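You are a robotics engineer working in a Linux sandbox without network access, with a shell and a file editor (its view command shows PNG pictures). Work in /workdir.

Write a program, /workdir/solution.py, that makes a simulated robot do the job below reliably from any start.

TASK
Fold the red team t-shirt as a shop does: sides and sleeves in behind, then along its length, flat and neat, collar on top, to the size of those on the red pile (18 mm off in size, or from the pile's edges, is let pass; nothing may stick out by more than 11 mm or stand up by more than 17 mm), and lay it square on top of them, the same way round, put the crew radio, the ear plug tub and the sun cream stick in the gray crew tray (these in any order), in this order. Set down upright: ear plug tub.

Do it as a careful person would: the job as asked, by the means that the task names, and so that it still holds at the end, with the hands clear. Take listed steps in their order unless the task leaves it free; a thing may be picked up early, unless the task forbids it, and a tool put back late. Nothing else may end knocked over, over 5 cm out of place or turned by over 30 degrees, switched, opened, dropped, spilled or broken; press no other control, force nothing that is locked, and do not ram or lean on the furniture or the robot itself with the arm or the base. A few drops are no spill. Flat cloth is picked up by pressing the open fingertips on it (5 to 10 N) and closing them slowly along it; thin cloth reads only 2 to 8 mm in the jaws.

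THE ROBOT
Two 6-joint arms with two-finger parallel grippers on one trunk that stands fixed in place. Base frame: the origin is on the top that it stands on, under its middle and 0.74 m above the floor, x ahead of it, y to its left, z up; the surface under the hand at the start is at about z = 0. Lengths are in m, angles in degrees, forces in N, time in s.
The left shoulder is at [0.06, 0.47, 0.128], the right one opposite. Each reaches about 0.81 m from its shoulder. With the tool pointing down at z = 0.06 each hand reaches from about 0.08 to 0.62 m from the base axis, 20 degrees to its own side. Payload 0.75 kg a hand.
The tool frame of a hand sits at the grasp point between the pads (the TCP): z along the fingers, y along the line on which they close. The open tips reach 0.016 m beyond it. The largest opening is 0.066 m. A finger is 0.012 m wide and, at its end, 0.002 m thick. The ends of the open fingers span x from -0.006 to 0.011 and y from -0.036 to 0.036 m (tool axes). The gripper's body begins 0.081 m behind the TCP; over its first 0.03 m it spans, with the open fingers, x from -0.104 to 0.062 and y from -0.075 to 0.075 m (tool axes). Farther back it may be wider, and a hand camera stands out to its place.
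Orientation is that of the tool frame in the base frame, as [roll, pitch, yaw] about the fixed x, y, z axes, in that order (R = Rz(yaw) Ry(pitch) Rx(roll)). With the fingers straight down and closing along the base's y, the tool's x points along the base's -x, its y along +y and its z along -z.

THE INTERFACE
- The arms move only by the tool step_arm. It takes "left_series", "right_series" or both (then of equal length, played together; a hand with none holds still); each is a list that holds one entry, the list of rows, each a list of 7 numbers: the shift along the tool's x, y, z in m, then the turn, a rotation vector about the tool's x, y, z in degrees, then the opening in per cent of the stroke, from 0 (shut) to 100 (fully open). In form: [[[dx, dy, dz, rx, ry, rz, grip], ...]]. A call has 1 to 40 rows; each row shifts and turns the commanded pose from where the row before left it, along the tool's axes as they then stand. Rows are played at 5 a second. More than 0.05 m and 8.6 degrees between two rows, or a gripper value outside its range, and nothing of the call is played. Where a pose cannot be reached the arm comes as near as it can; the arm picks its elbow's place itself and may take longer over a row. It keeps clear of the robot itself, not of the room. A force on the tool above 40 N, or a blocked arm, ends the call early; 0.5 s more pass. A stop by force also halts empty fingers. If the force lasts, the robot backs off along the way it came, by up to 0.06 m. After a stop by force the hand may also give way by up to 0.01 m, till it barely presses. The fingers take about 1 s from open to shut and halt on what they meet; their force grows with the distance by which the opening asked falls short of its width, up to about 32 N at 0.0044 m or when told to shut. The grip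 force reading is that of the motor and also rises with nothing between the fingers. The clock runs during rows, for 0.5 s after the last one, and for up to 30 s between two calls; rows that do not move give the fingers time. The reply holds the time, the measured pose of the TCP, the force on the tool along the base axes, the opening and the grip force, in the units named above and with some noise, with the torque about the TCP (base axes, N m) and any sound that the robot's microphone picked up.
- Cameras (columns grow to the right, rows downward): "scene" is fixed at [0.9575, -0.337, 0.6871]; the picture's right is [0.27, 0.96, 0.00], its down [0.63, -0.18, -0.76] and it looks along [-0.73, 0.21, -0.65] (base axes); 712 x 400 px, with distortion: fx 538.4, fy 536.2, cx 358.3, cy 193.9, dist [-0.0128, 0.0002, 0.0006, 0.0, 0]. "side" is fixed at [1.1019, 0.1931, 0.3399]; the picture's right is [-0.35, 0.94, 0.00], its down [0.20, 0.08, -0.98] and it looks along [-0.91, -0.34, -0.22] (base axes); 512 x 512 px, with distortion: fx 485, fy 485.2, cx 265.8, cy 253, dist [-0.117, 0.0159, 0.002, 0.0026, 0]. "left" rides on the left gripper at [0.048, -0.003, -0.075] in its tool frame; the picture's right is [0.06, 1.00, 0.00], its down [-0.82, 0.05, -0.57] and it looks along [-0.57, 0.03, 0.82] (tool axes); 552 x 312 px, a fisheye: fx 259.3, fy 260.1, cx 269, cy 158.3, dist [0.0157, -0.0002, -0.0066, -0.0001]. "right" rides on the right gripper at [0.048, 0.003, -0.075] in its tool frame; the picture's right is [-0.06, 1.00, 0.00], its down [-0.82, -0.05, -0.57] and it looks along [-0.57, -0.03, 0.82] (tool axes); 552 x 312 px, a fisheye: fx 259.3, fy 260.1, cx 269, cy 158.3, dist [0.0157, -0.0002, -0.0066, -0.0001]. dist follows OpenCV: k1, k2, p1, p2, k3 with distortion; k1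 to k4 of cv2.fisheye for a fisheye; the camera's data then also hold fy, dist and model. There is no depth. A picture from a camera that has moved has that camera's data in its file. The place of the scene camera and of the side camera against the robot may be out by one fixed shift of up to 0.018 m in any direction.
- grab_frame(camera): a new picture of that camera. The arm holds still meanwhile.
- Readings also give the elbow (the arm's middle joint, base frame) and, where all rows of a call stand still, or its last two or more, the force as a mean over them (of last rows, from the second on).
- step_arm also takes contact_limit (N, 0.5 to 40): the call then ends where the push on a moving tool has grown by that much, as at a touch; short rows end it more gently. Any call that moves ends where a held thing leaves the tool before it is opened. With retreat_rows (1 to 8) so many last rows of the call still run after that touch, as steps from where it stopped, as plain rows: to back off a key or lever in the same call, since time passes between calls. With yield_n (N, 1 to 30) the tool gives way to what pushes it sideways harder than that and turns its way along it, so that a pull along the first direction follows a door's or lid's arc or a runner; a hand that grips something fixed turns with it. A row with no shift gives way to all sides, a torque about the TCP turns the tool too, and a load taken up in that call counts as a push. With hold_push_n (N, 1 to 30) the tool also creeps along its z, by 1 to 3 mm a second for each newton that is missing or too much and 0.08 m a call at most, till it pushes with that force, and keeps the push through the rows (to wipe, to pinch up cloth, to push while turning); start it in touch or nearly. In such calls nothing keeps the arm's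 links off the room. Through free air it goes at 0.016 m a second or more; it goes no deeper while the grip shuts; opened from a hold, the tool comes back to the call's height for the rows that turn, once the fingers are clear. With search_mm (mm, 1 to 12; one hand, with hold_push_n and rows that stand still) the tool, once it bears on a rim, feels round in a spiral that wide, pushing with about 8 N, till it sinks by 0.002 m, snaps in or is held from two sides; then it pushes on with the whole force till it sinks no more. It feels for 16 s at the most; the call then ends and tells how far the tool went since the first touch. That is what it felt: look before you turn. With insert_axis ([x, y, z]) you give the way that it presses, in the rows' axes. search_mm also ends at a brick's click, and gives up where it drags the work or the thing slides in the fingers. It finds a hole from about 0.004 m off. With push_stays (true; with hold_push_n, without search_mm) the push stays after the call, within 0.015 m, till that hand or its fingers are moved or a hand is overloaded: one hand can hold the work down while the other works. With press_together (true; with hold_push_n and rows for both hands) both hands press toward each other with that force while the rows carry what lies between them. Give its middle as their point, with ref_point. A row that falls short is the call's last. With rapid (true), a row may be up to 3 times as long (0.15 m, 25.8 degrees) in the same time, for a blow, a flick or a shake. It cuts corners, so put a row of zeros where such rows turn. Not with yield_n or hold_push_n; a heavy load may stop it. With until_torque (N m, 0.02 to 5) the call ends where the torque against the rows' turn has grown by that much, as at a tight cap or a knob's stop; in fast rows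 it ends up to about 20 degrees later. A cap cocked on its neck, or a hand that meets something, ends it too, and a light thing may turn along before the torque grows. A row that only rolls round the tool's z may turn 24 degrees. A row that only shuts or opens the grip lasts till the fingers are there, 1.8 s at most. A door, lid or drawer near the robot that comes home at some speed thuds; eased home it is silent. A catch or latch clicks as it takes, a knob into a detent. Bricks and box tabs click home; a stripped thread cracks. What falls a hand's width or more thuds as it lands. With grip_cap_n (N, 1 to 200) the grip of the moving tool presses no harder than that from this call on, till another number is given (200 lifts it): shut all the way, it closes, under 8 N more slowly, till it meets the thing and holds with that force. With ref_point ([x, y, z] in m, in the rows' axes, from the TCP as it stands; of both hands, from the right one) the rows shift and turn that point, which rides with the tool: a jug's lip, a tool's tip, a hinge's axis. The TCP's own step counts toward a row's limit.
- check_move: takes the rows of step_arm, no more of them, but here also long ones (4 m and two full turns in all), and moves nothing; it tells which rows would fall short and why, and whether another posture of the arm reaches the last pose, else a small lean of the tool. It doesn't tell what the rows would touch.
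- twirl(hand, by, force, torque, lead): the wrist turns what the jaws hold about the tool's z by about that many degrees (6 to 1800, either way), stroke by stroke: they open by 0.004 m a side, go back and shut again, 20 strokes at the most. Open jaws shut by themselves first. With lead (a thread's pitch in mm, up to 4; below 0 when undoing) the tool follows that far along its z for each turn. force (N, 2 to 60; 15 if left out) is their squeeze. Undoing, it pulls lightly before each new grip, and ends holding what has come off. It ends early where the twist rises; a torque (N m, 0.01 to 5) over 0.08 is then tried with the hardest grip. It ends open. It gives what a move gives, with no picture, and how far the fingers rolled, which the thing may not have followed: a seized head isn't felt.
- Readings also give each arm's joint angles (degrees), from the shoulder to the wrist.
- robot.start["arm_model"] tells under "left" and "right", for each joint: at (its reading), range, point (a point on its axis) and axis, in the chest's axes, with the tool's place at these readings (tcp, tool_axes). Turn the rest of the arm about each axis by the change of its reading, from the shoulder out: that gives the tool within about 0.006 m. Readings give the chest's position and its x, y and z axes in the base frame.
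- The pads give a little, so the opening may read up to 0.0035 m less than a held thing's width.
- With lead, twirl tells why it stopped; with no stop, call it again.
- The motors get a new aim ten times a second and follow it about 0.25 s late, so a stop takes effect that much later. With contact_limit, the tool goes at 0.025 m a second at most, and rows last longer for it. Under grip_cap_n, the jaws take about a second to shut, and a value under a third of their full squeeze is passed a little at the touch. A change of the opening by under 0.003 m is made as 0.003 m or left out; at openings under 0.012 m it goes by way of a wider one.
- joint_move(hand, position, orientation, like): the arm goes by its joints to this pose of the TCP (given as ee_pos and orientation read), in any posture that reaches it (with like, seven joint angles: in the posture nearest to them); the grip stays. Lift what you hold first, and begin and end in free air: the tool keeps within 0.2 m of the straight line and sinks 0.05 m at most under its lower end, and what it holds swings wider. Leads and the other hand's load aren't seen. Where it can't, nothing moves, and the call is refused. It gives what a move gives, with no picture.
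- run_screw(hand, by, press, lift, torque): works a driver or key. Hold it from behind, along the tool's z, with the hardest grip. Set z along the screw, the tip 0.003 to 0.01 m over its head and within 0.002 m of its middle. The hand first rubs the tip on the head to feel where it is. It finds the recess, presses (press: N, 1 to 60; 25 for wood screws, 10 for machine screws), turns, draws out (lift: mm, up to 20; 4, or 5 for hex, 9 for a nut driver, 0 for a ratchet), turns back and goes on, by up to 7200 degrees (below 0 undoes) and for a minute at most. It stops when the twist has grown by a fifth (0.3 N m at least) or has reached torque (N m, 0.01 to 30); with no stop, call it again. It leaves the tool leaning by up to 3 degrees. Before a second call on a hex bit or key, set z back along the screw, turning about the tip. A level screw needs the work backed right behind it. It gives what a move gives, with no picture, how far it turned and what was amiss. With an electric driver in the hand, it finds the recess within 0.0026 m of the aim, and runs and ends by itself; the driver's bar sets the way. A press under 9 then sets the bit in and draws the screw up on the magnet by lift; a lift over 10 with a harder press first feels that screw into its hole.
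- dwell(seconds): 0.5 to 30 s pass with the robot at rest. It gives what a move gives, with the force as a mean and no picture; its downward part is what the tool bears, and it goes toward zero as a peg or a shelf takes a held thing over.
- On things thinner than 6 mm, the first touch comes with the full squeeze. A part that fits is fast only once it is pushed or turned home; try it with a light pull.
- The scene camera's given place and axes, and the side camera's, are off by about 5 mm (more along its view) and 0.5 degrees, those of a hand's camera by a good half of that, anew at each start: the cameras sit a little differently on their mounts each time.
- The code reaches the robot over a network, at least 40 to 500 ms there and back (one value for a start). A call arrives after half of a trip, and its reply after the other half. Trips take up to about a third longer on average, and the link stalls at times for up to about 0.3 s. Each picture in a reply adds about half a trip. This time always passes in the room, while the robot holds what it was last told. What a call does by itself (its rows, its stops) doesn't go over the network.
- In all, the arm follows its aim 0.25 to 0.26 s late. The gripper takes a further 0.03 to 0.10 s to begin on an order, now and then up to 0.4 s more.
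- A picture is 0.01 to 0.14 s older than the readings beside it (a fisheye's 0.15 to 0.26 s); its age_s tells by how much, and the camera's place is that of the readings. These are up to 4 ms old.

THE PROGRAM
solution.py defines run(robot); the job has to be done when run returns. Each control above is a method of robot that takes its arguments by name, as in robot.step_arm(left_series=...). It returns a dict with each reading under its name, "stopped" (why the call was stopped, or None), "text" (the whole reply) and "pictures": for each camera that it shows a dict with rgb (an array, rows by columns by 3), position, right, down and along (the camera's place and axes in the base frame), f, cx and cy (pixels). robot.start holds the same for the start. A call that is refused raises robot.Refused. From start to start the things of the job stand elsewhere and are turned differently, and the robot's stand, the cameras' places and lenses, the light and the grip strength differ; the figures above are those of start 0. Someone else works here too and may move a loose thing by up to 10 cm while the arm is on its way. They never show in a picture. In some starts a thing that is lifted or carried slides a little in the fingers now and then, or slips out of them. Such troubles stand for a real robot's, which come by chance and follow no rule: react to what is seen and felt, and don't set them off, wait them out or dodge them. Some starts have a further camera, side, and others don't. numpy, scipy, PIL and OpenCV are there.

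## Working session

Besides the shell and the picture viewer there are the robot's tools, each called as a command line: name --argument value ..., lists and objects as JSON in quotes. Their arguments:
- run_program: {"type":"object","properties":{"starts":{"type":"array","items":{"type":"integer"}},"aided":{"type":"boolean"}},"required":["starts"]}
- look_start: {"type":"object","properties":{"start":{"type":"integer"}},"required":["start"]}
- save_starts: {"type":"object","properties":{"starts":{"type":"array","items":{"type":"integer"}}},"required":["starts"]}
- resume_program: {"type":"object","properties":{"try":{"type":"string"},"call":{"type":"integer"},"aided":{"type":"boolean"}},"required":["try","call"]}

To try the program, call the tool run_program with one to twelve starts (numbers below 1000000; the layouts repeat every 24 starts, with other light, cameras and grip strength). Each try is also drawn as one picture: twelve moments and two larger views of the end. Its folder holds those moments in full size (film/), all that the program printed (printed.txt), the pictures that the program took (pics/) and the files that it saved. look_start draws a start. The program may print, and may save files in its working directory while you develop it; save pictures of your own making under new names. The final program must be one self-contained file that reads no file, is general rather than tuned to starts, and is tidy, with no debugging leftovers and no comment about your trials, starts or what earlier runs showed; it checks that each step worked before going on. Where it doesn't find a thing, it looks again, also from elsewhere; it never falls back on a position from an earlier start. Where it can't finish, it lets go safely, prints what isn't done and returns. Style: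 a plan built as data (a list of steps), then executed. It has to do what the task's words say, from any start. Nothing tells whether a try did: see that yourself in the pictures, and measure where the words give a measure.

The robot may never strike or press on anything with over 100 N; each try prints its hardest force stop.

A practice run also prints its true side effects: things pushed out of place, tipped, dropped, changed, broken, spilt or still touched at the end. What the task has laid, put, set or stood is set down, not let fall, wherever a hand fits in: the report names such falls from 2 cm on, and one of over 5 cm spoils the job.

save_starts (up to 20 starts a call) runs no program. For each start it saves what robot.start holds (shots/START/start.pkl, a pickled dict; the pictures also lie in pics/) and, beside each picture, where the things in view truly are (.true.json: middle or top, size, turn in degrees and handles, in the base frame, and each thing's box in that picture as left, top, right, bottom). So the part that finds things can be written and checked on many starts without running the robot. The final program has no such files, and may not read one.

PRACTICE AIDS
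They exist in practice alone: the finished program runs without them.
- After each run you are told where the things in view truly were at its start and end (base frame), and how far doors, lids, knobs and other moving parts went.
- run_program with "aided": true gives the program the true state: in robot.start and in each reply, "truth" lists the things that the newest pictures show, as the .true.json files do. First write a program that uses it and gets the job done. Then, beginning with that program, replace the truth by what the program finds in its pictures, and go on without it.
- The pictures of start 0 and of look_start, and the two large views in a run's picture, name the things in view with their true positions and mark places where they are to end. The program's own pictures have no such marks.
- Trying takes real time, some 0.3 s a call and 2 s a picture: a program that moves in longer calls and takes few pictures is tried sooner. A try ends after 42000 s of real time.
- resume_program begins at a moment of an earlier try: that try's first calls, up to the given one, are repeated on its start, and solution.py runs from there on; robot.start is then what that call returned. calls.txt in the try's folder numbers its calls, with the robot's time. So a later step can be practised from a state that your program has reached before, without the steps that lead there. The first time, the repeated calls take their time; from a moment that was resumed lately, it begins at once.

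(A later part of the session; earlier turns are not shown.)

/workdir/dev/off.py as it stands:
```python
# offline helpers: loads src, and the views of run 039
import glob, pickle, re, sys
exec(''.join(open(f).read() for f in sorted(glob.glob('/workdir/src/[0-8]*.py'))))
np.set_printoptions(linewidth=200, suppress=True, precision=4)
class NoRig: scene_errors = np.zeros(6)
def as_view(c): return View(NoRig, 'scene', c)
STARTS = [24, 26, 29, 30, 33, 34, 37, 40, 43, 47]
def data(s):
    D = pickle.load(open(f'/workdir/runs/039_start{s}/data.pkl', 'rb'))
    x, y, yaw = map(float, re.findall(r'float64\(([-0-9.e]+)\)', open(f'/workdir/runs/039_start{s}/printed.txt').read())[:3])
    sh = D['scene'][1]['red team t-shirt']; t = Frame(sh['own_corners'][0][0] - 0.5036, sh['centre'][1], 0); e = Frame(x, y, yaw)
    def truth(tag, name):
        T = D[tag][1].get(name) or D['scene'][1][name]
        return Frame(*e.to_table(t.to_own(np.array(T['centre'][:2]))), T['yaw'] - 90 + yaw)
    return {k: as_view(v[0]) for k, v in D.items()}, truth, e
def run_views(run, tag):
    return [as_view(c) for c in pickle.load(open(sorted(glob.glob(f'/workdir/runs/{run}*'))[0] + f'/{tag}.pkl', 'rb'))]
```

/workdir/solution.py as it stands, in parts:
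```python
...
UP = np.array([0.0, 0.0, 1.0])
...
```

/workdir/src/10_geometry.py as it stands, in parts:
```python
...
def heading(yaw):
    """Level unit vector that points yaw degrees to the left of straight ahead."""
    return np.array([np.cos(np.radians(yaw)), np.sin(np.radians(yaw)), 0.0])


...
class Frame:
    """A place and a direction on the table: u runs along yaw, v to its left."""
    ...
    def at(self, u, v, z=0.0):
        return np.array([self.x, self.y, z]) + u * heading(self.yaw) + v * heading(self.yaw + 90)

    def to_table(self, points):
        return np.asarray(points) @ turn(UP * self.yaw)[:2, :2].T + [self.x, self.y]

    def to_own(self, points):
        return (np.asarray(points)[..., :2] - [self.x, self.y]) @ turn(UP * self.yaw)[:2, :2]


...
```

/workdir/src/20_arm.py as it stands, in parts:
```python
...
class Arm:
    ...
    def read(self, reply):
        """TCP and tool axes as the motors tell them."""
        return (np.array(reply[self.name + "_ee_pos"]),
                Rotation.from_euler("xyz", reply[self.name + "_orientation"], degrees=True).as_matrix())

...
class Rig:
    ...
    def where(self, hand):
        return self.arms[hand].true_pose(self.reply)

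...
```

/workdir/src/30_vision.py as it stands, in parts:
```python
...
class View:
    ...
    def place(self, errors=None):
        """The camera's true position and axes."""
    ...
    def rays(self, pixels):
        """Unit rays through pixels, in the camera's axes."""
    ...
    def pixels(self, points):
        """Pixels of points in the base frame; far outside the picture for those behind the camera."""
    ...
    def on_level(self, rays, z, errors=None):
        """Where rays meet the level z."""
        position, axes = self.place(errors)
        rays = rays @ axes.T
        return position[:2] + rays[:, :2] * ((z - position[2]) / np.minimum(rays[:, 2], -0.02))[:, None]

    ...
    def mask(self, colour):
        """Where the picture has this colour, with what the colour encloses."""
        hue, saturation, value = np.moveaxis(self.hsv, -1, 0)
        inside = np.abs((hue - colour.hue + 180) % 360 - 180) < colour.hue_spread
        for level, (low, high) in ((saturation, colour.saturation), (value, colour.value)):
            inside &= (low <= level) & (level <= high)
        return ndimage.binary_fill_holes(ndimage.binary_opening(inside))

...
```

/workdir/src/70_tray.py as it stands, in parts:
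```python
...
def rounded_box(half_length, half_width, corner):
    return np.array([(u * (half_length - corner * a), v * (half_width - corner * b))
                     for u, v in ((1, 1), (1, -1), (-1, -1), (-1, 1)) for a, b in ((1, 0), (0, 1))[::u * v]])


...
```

View /workdir/view/a.png

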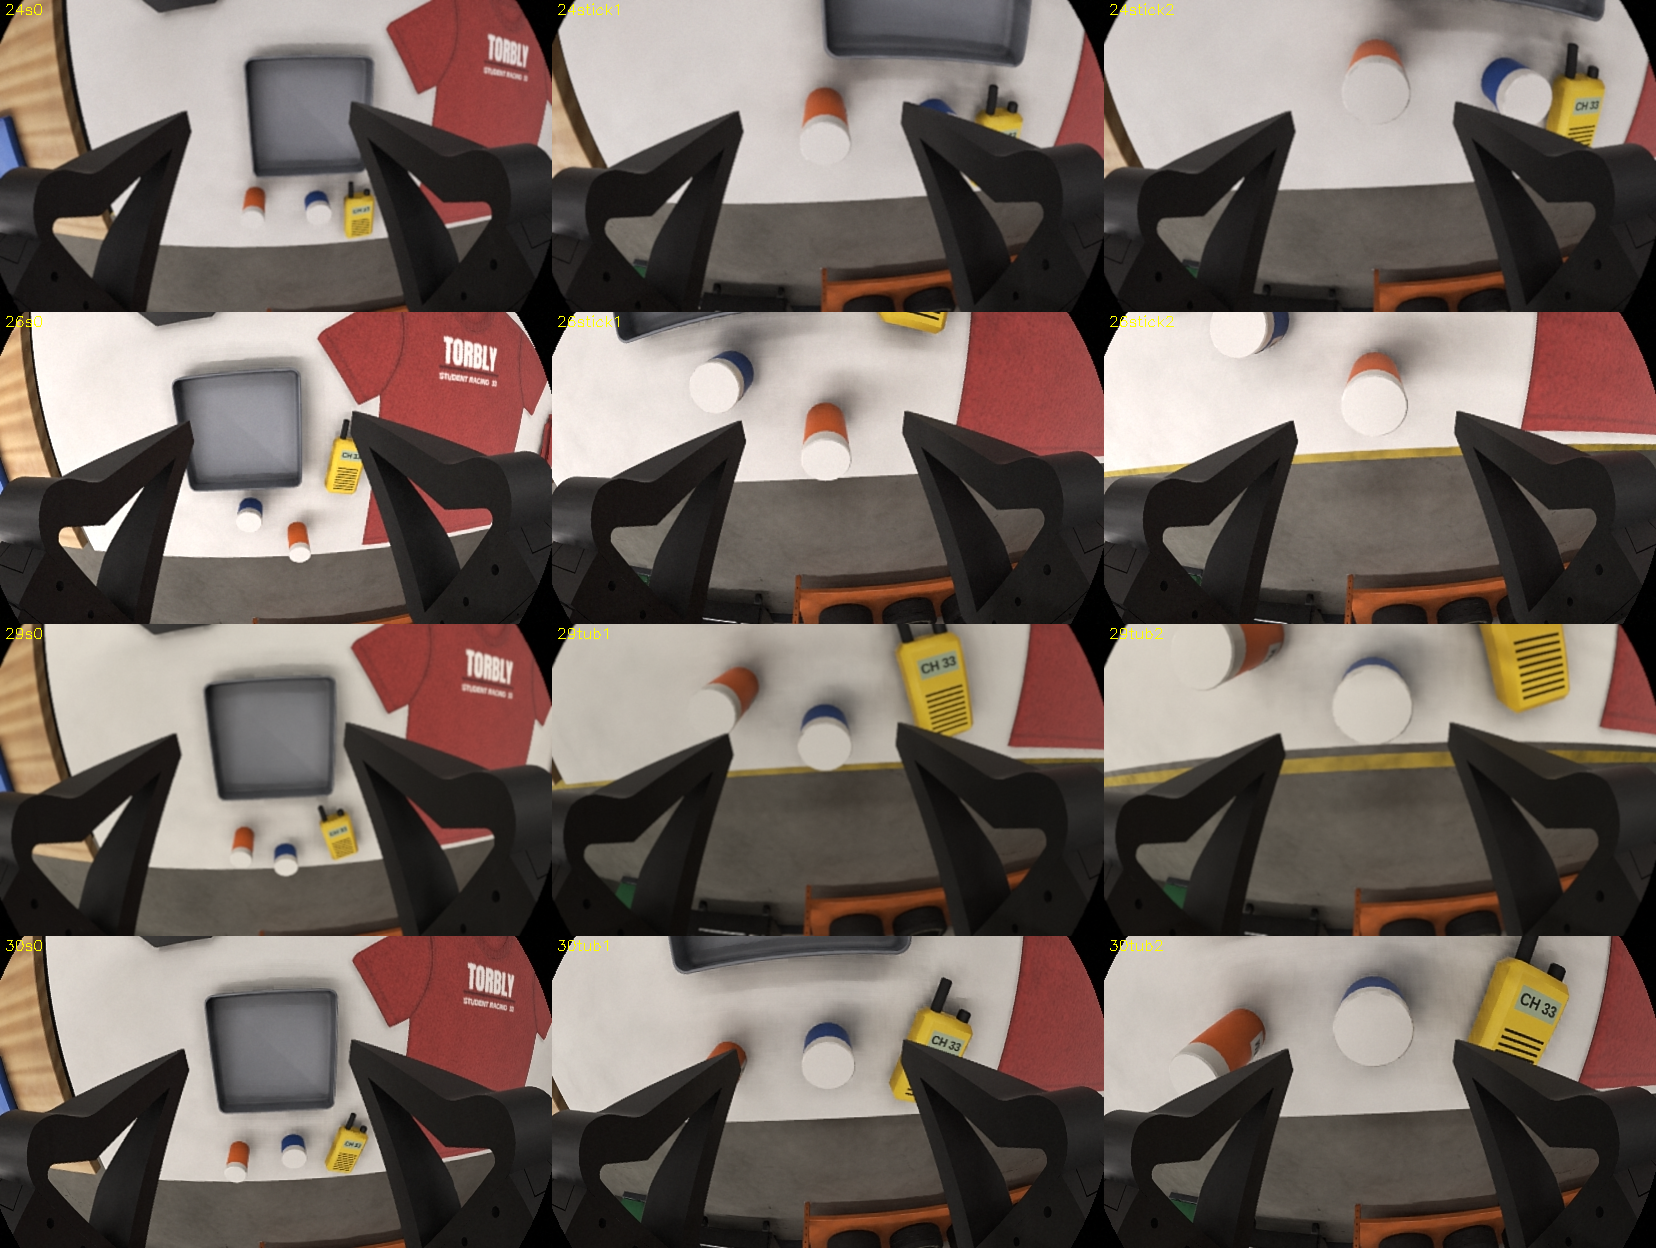

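```bash
cd /workdir && cat > dev/a14.py <<'EOF'
exec(open('/workdir/dev/off.py').read())
import time
def cylinder(radius, low, high):
    return np.array([radius * heading(angle) + z * UP for angle in range(0, 360, 15) for z in (low, high)])
def box(hl, hw, corner, low, high):
    return np.array([(*c, z) for c in rounded_box(hl, hw, corner) for z in (low, high)])
def tipped(points, radius, length):
    return points[:, ::-1] + [-length / 2, 0, radius]
SH = {'stick': [cylinder(.018, 0, .05), cylinder(.0185, .05, .07)], 'tub': [cylinder(.021, 0, .032), cylinder(.0215, .032, .045)], 'radio': [box(.045, .026, .006, .002, .027)]}
def silhouette_fit(view, blob, parts, guess, turns):
    rows, cols = np.nonzero(blob); corner = np.maximum([cols.min() - 25, rows.min() - 25], 0)
    window = np.s_[corner[1]:rows.max() + 25, corner[0]:cols.max() + 25]
    evidence = cv2.resize(np.where(blob, 1, -0.7 * (view.hsv[..., 2] > 0.25))[window], None, fx=3, fy=3)
    camera = view.place()[0]
    def cost(x):
        frame = Frame(guess.x + x[0] / 100, guess.y + x[1] / 100, guess.yaw + 15 * x[2] * turns)
        canvas = np.zeros(evidence.shape, np.uint8)
        solids = [(np.c_[frame.to_table(p[:, :2]), p[:, 2]], i == 0) for i, p in enumerate(parts)]
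        for points, coloured in sorted(solids, key=lambda s: -np.linalg.norm(s[0].mean(0) - camera)):
            cv2.fillConvexPoly(canvas, cv2.convexHull(np.round(((view.pixels(points) - corner) * 3 + 1) * 16).astype(np.int32)), int(coloured), shift=4)
        return -evidence[canvas > 0].sum() / 9 / len(rows), frame
    r = optimize.minimize(lambda x: cost(x)[0], np.zeros(3), method='Nelder-Mead', options=dict(initial_simplex=np.vstack([np.zeros(3), np.eye(3)]), xatol=0.02, fatol=0.003))
    return -r.fun, cost(r.x)[1], r.nfev
def spot(view, th, k, lying=False):
    labels, count = ndimage.label(view.mask(th.colour)); fits = []
    parts = SH[k]
    if lying: parts = [tipped(p, th.width / 2, th.height) for p in parts]
    for label in range(1, count + 1):
        blob = labels == label
        points = view.on_level(view.rays(np.argwhere(blob)[:, ::-1]), parts[0][:, 2].mean()); middle = points.mean(0)
        if len(points) < 40 or np.ptp(points, axis=0).max() > 0.15 or np.linalg.norm(middle - [0.3, -0.3]) > 0.45: continue
        for yaw in (range(0, 360, 60) if lying else (0,) if k != 'radio' else (-60, 0, 60)):
            fits.append(silhouette_fit(view, blob, parts, Frame(*middle, yaw), lying or k == 'radio') + (len(points),))
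    return max(fits, key=lambda f: f[0]) if fits else None
def err(F,T): return np.round(np.r_[1e3*T.to_own(F.at(0,0)),(F.yaw-T.yaw+90)%180-90],1) if F else None
for s in STARTS:
    V,truth,e=data(s); t=time.time(); print('start',s)
    for th,k in ((STICK,'stick'),(TUB,'tub'),(RADIO,'radio')):
        out=[]
        for tag in ('s0','s1','s2',k+'1',k+'2'):
            T=truth(tag,th.name)
            if th is RADIO: T=Frame(*T.at(0.013,0)[:2],T.yaw)
            else: T.yaw=0
            r=spot(V[tag],th,k); l=spot(V[tag],th,k,True) if th is not RADIO else None
            out.append('None' if r is None else f"{err(r[1],T)[:2+(th is RADIO)]} {r[0]:.2f}" + (f'/{l[0]:.2f}' if l else '') + f' n{r[3]}')
        print('  ',k,' | '.join(out))
    print('  ',round(time.time()-t,1))
EOF
python3 dev/a14.py
```

```text
start 24
   stick [ 2.2 -0.4] 0.83/0.44 n304 | [ 1.  -0.6] 0.78/-0.81 n248 | [-1.3  3.9] 0.86/-0.36 n332 | [1.7 0.7] 0.87/-0.11 n868 | [-36.   11.8] 0.00/0.00 n452
   tub [0.7 1.4] 0.66/-0.06 n163 | [0.3 1.2] 0.49/-2.25 n122 | [-1.2  3.1] 0.60/-0.06 n202 | [-52.2   7.6] 0.00/0.00 n356 | [-29.8   8.1] 0.00/0.00 n211
   radio [1.6 1.1 2.9] 0.89 n1167 | [2.8 2.6 1.1] 0.82 n1008 | [ 0.7  5.5 -3.3] 0.77 n1194 | [0.5 1.  0.9] 0.96 n5446 | [0.2 1.1 0.5] 0.98 n12704
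   1.2
start 26
   stick [4.3 2.4] 0.86/0.74 n335 | [0.9 1.7] 0.84/0.14 n341 | [-0.4  7.6] 0.81/0.51 n408 | [1.8 1. ] 0.87/0.07 n942 | [-0.5  1. ] 0.86/0.00 n534
   tub [-0.2  0.3] 0.70/-0.08 n165 | [-1.8  1. ] 0.41/-2.55 n112 | [ -4.9 -58.2] 0.00/0.00 n73 | [-1.4  1.7] 0.68/0.00 n362 | [-30.8  12.7] 0.00/0.00 n153
   radio [-2.3  2.8 -2.6] 0.82 n1406 | [-2.5  0.8 -0.4] 0.96 n2730 | [-3.   4.7 -0.1] 0.83 n1484 | [0.1 1.  0.7] 0.96 n5181 | [-0.9  1.1  0.2] 0.97 n12405
   1.2
start 29
   stick [ 1.9 -0.8] 0.84/0.62 n316 | [ 0.2 -0.8] 0.83/0.04 n337 | [0.  3.6] 0.81/-0.60 n308 | [2. 1.] 0.86/-0.19 n860 | [-26.1   9.1] 0.00/0.00 n368
   tub [-1.  1.] 0.69/0.30 n169 | [-2.   0.2] 0.65/-0.62 n175 | [-0.7  1.7] 0.55/-0.45 n190 | [-41.9   5.8] 0.00/0.00 n364 | [-21.3   4. ] 0.00/0.00 n107
   radio [ 1.   1.1 -0.1] 0.89 n1188 | [0.5 2.  1.4] 0.77 n1427 | [2.1 3.1 1.1] 0.79 n1383 | [0.9 1.4 0.2] 0.95 n5510 | [0.3 1.7 0.1] 0.97 n13450
   1.2
start 30
   stick [ 3.4 -0.3] 0.84/0.74 n348 | [ 0.7 -0.8] 0.83/0.25 n372 | [-1.9  4.7] 0.88/-0.55 n326 | [1.2 1.2] 0.86/-0.01 n925 | [-1.   1.5] 0.85/0.00 n487
   tub [0.1 1.4] 0.83/0.33 n201 | [-2.1  1. ] 0.74/-1.09 n169 | [-2.6  3.9] 0.47/-0.64 n178 | [-1.4  1.1] 0.85/-1.02 n462 | [-31.3   8.3] 0.00/0.00 n309
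   radio [1.7 2.5 1.1] 0.79 n1127 | [0.1 2.4 0.5] 0.86 n1593 | [-1.4  4.8  0.8] 0.83 n1414 | [-0.4  0.   0.6] 0.96 n5433 | [-0.4 -0.1 -0.1] 0.98 n13341
   1.3
start 33
   stick [ 3.4 -1.9] 0.84/0.74 n316 | [ 1.8 -1.4] 0.82/0.39 n365 | [0.9 3.4] 0.82/-0.17 n348 | [2.1 0.3] 0.86/0.09 n951 | [0.6 0.8] 0.87/0.00 n582
   tub [-1.2 -0.6] 0.70/0.22 n170 | [-2.2  0.8] 0.63/-0.97 n162 | [-1.5  1.7] 0.44/-0.84 n168 | [-1.1  0.4] 0.75/0.00 n409 | [-30.9   8.3] 0.00/0.00 n272
   radio [2.8 0.1 3.1] 0.79 n843 | [ 0.2  2.6 -1.8] 0.84 n1170 | None | [0.9 0.9 1. ] 0.97 n5235 | [0.7 1.  0.3] 0.98 n12344
   1.3
start 34
   stick [ 5.2 -0.7] 0.84/0.72 n305 | [ 2.3 -2. ] 0.83/0.43 n366 | [0.1 3.5] 0.87/-0.21 n353 | [2.4 0.1] 0.87/0.08 n953 | [-0.6  0.5] 0.83/0.00 n489
   tub [-0.6  0.5] 0.66/-0.17 n160 | [-65.4  29.5] 0.00/0.00 n89 | [-2.2  3.6] 0.62/-0.51 n195 | [-0.7  0.7] 0.71/0.00 n399 | [-30.4  12.5] 0.00/0.00 n246
   radio [3.5 3.  1.8] 0.91 n1137 | [2.2 4.  0.6] 0.80 n1019 | [ 0.9  6.9 -1.3] 0.80 n1281 | [-0.1  1.6 -0.3] 0.96 n5259 | [-0.2  1.6 -0.3] 0.98 n12137
   1.3
start 37
   stick [ 5.3 -1.2] 0.85/0.75 n329 | [ 3.1 -1.5] 0.85/0.48 n371 | [1.6 3.5] 0.88/0.07 n397 | [3.1 0.4] 0.87/0.15 n1004 | [1.  0.8] 0.87/0.00 n703
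   tub [0.6 1.7] 0.72/0.46 n173 | [-0.5  0.8] 0.72/-0.17 n198 | [-0.4  3.4] 0.37/-0.16 n168 | [-1.1  0.7] 0.77/0.00 n442 | [-30.3   6.6] 0.00/0.00 n364
   radio [2.9 1.6 2.2] 0.88 n991 | [-2.8  3.5 -1.4] 0.87 n798 | [1.6 4.8 0.1] 0.79 n1151 | [-0.4  1.2 -0. ] 0.95 n5191 | [-0.2  1.1 -0.3] 0.97 n12471
   1.4
start 40
   stick [ 2.2 -2.3] 0.82/0.57 n318 | [ 1.3 -2.5] 0.79/-0.02 n320 | [0.2 1.5] 0.60/0.00 n133 | [2.3 0.1] 0.87/0.04 n931 | [0.9 0.4] 0.86/0.00 n584
   tub [-1.3 -1.2] 0.69/0.01 n170 | [-64.8   7.4] 0.00/-2.81 n109 | [-3.7  2.5] 0.16/-1.20 n141 | [-0.8  0.2] 0.76/0.00 n419 | [-30.7   8.9] 0.00/0.00 n255
   radio [-1.5  2.4 -1.3] 0.92 n765 | [-0.4 -0.2  2. ] 0.95 n2573 | [-1.6  3.2 -0.4] 0.80 n1277 | [-1.4 -0.1 -0.4] 0.95 n5289 | [ 0.3  0.7 -0.2] 0.97 n12629
   1.3
start 43
   stick [ 2.8 -0.9] 0.84/0.76 n335 | [ 0.5 -1.2] 0.83/0.54 n394 | [0.2 3.6] 0.87/0.14 n410 | [1.2 0.9] 0.86/0.08 n962 | [-0.4  1.1] 0.87/0.00 n564
   tub [-1.1  0.1] 0.80/0.53 n184 | [-1.9  0.3] 0.81/0.11 n218 | [-1.   2.1] 0.84/0.34 n261 | [-1.2  1.5] 0.81/0.00 n436 | [-30.7   9.2] 0.00/0.00 n317
   radio [-0.   0.7  0.9] 0.91 n962 | [-5.   2.2 -0.9] 0.86 n677 | [ 1.8  4.1 -0.4] 0.80 n1122 | [ 0.3  1.  -0.4] 0.95 n5156 | [ 0.3  1.5 -0.3] 0.97 n11948
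   1.3
start 47
   stick [ 2.5 -0.2] 0.82/0.67 n286 | [ 0.2 -1.1] 0.81/0.22 n331 | [-1.3  4.5] 0.76/-0.45 n302 | [0.1 1. ] 0.87/-0.27 n791 | [-27.9  10. ] 0.00/0.00 n313
   tub [-1.2  1.9] 0.60/0.03 n152 | [-1.7  1. ] 0.53/-1.35 n143 | [-2.3  2.6] 0.62/-0.40 n196 | [-42.6   6.3] 0.00/0.00 n338 | [-22.7   3.2] 0.00/0.00 n74
   radio [1.8 2.2 5.6] 0.75 n909 | [-4.2  3.7 -3.2] 0.88 n924 | [-2.3  5.8  2.1] 0.78 n1180 | [-1.3  0.6  1. ] 0.95 n5321 | [-1.7  0.6  0.6] 0.97 n12751
   1.2
```

```bash
cd /workdir && python3 - <<'EOF'
s=open('dev/a14.py').read()
a=s.index('def silhouette_fit'); b=s.index('def spot(')
new='''def silhouette(view, parts, frame, scale=2):
    canvas = np.zeros(scale * np.array(view.rgb.shape[:2]), np.uint8)
    solids = [(np.c_[frame.to_table(p[:, :2]), p[:, 2]], int(i == 0)) for i, p in enumerate(parts)]
    for points, coloured in sorted(solids, key=lambda s: -np.linalg.norm(s[0].mean(0) - view.place()[0])):
        corners = np.round(16 * ((view.pixels(points) + 0.5) * scale - 0.5)).astype(np.int32)
        cv2.fillConvexPoly(canvas, cv2.convexHull(corners), 255 * coloured, shift=4)
    return cv2.resize(canvas, view.rgb.shape[1::-1], interpolation=cv2.INTER_AREA) / np.float32(255)
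def silhouette_fit(view, blob, parts, guess, turns):
    hidden = ~blob & (view.hsv[..., 2] < 0.2)
    def middle(image):
        m = cv2.moments(image.astype(np.float32))
        return view.on_level(view.rays([m['m10'] / (m['m00'] + 1e-9), m['m01'] / (m['m00'] + 1e-9)]), parts[0][:, 2].mean())[0]
    for _ in range(3):
        drawn = silhouette(view, parts, guess)
        if drawn.any():
            guess = Frame(*([guess.x, guess.y] + 0.8 * (middle(blob) - middle(drawn))), guess.yaw)
    def frame(x): return Frame(guess.x + x[0] / 200, guess.y + x[1] / 200, guess.yaw + 15 * x[2] * turns)
    def cost(x):
        drawn = silhouette(view, parts, frame(x)); both = drawn[blob].sum()
        return -both / (blob.sum() + drawn[~hidden].sum() - both)
    r = optimize.minimize(cost, np.zeros(3), method='Nelder-Mead', options=dict(initial_simplex=np.vstack([np.zeros(3), np.eye(3)]), xatol=0.05, fatol=0.003))
    return -r.fun, frame(r.x), r.nfev
'''
s=s[:a]+new+s[b:]
open('dev/a14.py','w').write(s)
c=s.index('for s in STARTS:')
open('dev/a15.py','w').write(s[:c]+'''
D=[data(s) for s in STARTS[:6]]
for th,k,grid in ((STICK,'stick',[(r,h,rc) for r in (.017,.018) for h in (.046,.05,.054) for rc in (.0175,.0185)]),(TUB,'tub',[(r,h,rc) for r in (.0195,.021) for h in (.027,.031,.035) for rc in (.021,.022)])):
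  for r,h,rc in grid:
    SH[k]=[cylinder(r,0,h),cylinder(rc,h,th.height)]; out=[]
    for tag in ('s0',k+'1',k+'2'):
        R=[]
        for V,truth,e in D:
            T=truth(tag,th.name); T.yaw=0; f=spot(V[tag],th,k); R.append([*err(f[1],T)[:2],f[0]])
        out.append(str(np.round(np.median(R,0),2)))
    print(k,r,h,rc,*out,flush=True)
''')
EOF
time python3 dev/a15.py
```

```text
stick 0.017 0.046 0.0175 [ 3.9  -0.85  0.81] [1.9  0.85 0.82] [-0.75  1.    0.85]
stick 0.017 0.046 0.0185 [ 5.45 -1.35  0.8 ] [3.3  0.8  0.77] [0.1  1.   0.78]
stick 0.017 0.05 0.0175 [ 2.2  -0.15  0.86] [0.5  0.9  0.88] [-1.4   0.95  0.87]
stick 0.017 0.05 0.0185 [ 2.95 -0.6   0.85] [1.65 0.85 0.85] [-0.55  1.05  0.85]
stick 0.017 0.054 0.0175 [0.45 0.   0.86] [-0.8   0.85  0.93] [-1.85  1.    0.82]
stick 0.017 0.054 0.0185 [ 1.1  -0.15  0.87] [0.05 0.9  0.92] [-1.2   1.25  0.9 ]
stick 0.018 0.046 0.0175 [ 4.8  -1.05  0.78] [2.5  0.6  0.82] [-0.4   1.05  0.78]
stick 0.018 0.046 0.0185 [ 5.6  -1.5   0.78] [3.55 0.75 0.81] [0.5  1.   0.82]
stick 0.018 0.05 0.0175 [ 2.8  -0.8   0.82] [0.85 0.8  0.86] [-1.1   1.15  0.73]
stick 0.018 0.05 0.0185 [ 3.75 -0.85  0.82] [2.1  0.75 0.86] [-0.3   1.    0.83]
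stick 0.018 0.054 0.0175 [ 1.15 -0.2   0.79] [-0.4   0.9   0.86] [-1.85  0.75  0.67]
stick 0.018 0.054 0.0185 [ 1.55 -0.65  0.82] [0.35 0.85 0.89] [-0.85  1.05  0.78]
tub 0.0195 0.027 0.021 [0.7  1.   0.85] [-1.05  0.75  0.83] [-1.45  1.05  0.71]
tub 0.0195 0.027 0.022 [1.   1.   0.84] [-0.05  0.95  0.75] [-20.35   2.8    0.  ]
tub 0.0195 0.031 0.021 [-0.8   1.35  0.81] [-1.65  1.    0.87] [-2.    1.2   0.69]
tub 0.0195 0.031 0.022 [-0.45  0.8   0.85] [-1.05  0.95  0.88] [-10.55   1.5    0.31]
tub 0.0195 0.035 0.021 [-2.6   0.7   0.71] [-2.85  0.65  0.76] [-2.85  1.15  0.58]
tub 0.0195 0.035 0.022 [-1.95  0.85  0.74] [-2.05  1.    0.85] [-11.1    1.5    0.26]
tub 0.021 0.027 0.021 [1.2  0.85 0.78] [-0.1   0.9   0.78] [-1.15  0.7   0.52]
tub 0.021 0.027 0.022 [2.05 1.1  0.81] [0.75 0.9  0.81] [-0.3   0.95  0.68]
tub 0.021 0.031 0.021 [-0.2   0.95  0.7 ] [-1.3   0.85  0.69] [-1.95  0.8   0.45]
tub 0.021 0.031 0.022 [0.45 0.7  0.74] [-0.4   0.95  0.78] [-1.    1.    0.58]
tub 0.021 0.035 0.021 [-2.2   0.1   0.61] [-2.45  0.3   0.6 ] [-2.7   1.15  0.39]
tub 0.021 0.035 0.022 [-1.2   1.5   0.65] [-1.5   0.65  0.67] [-1.75  1.1   0.49]
real	0m16.369s
user	0m17.576s
sys	0m3.239s
```

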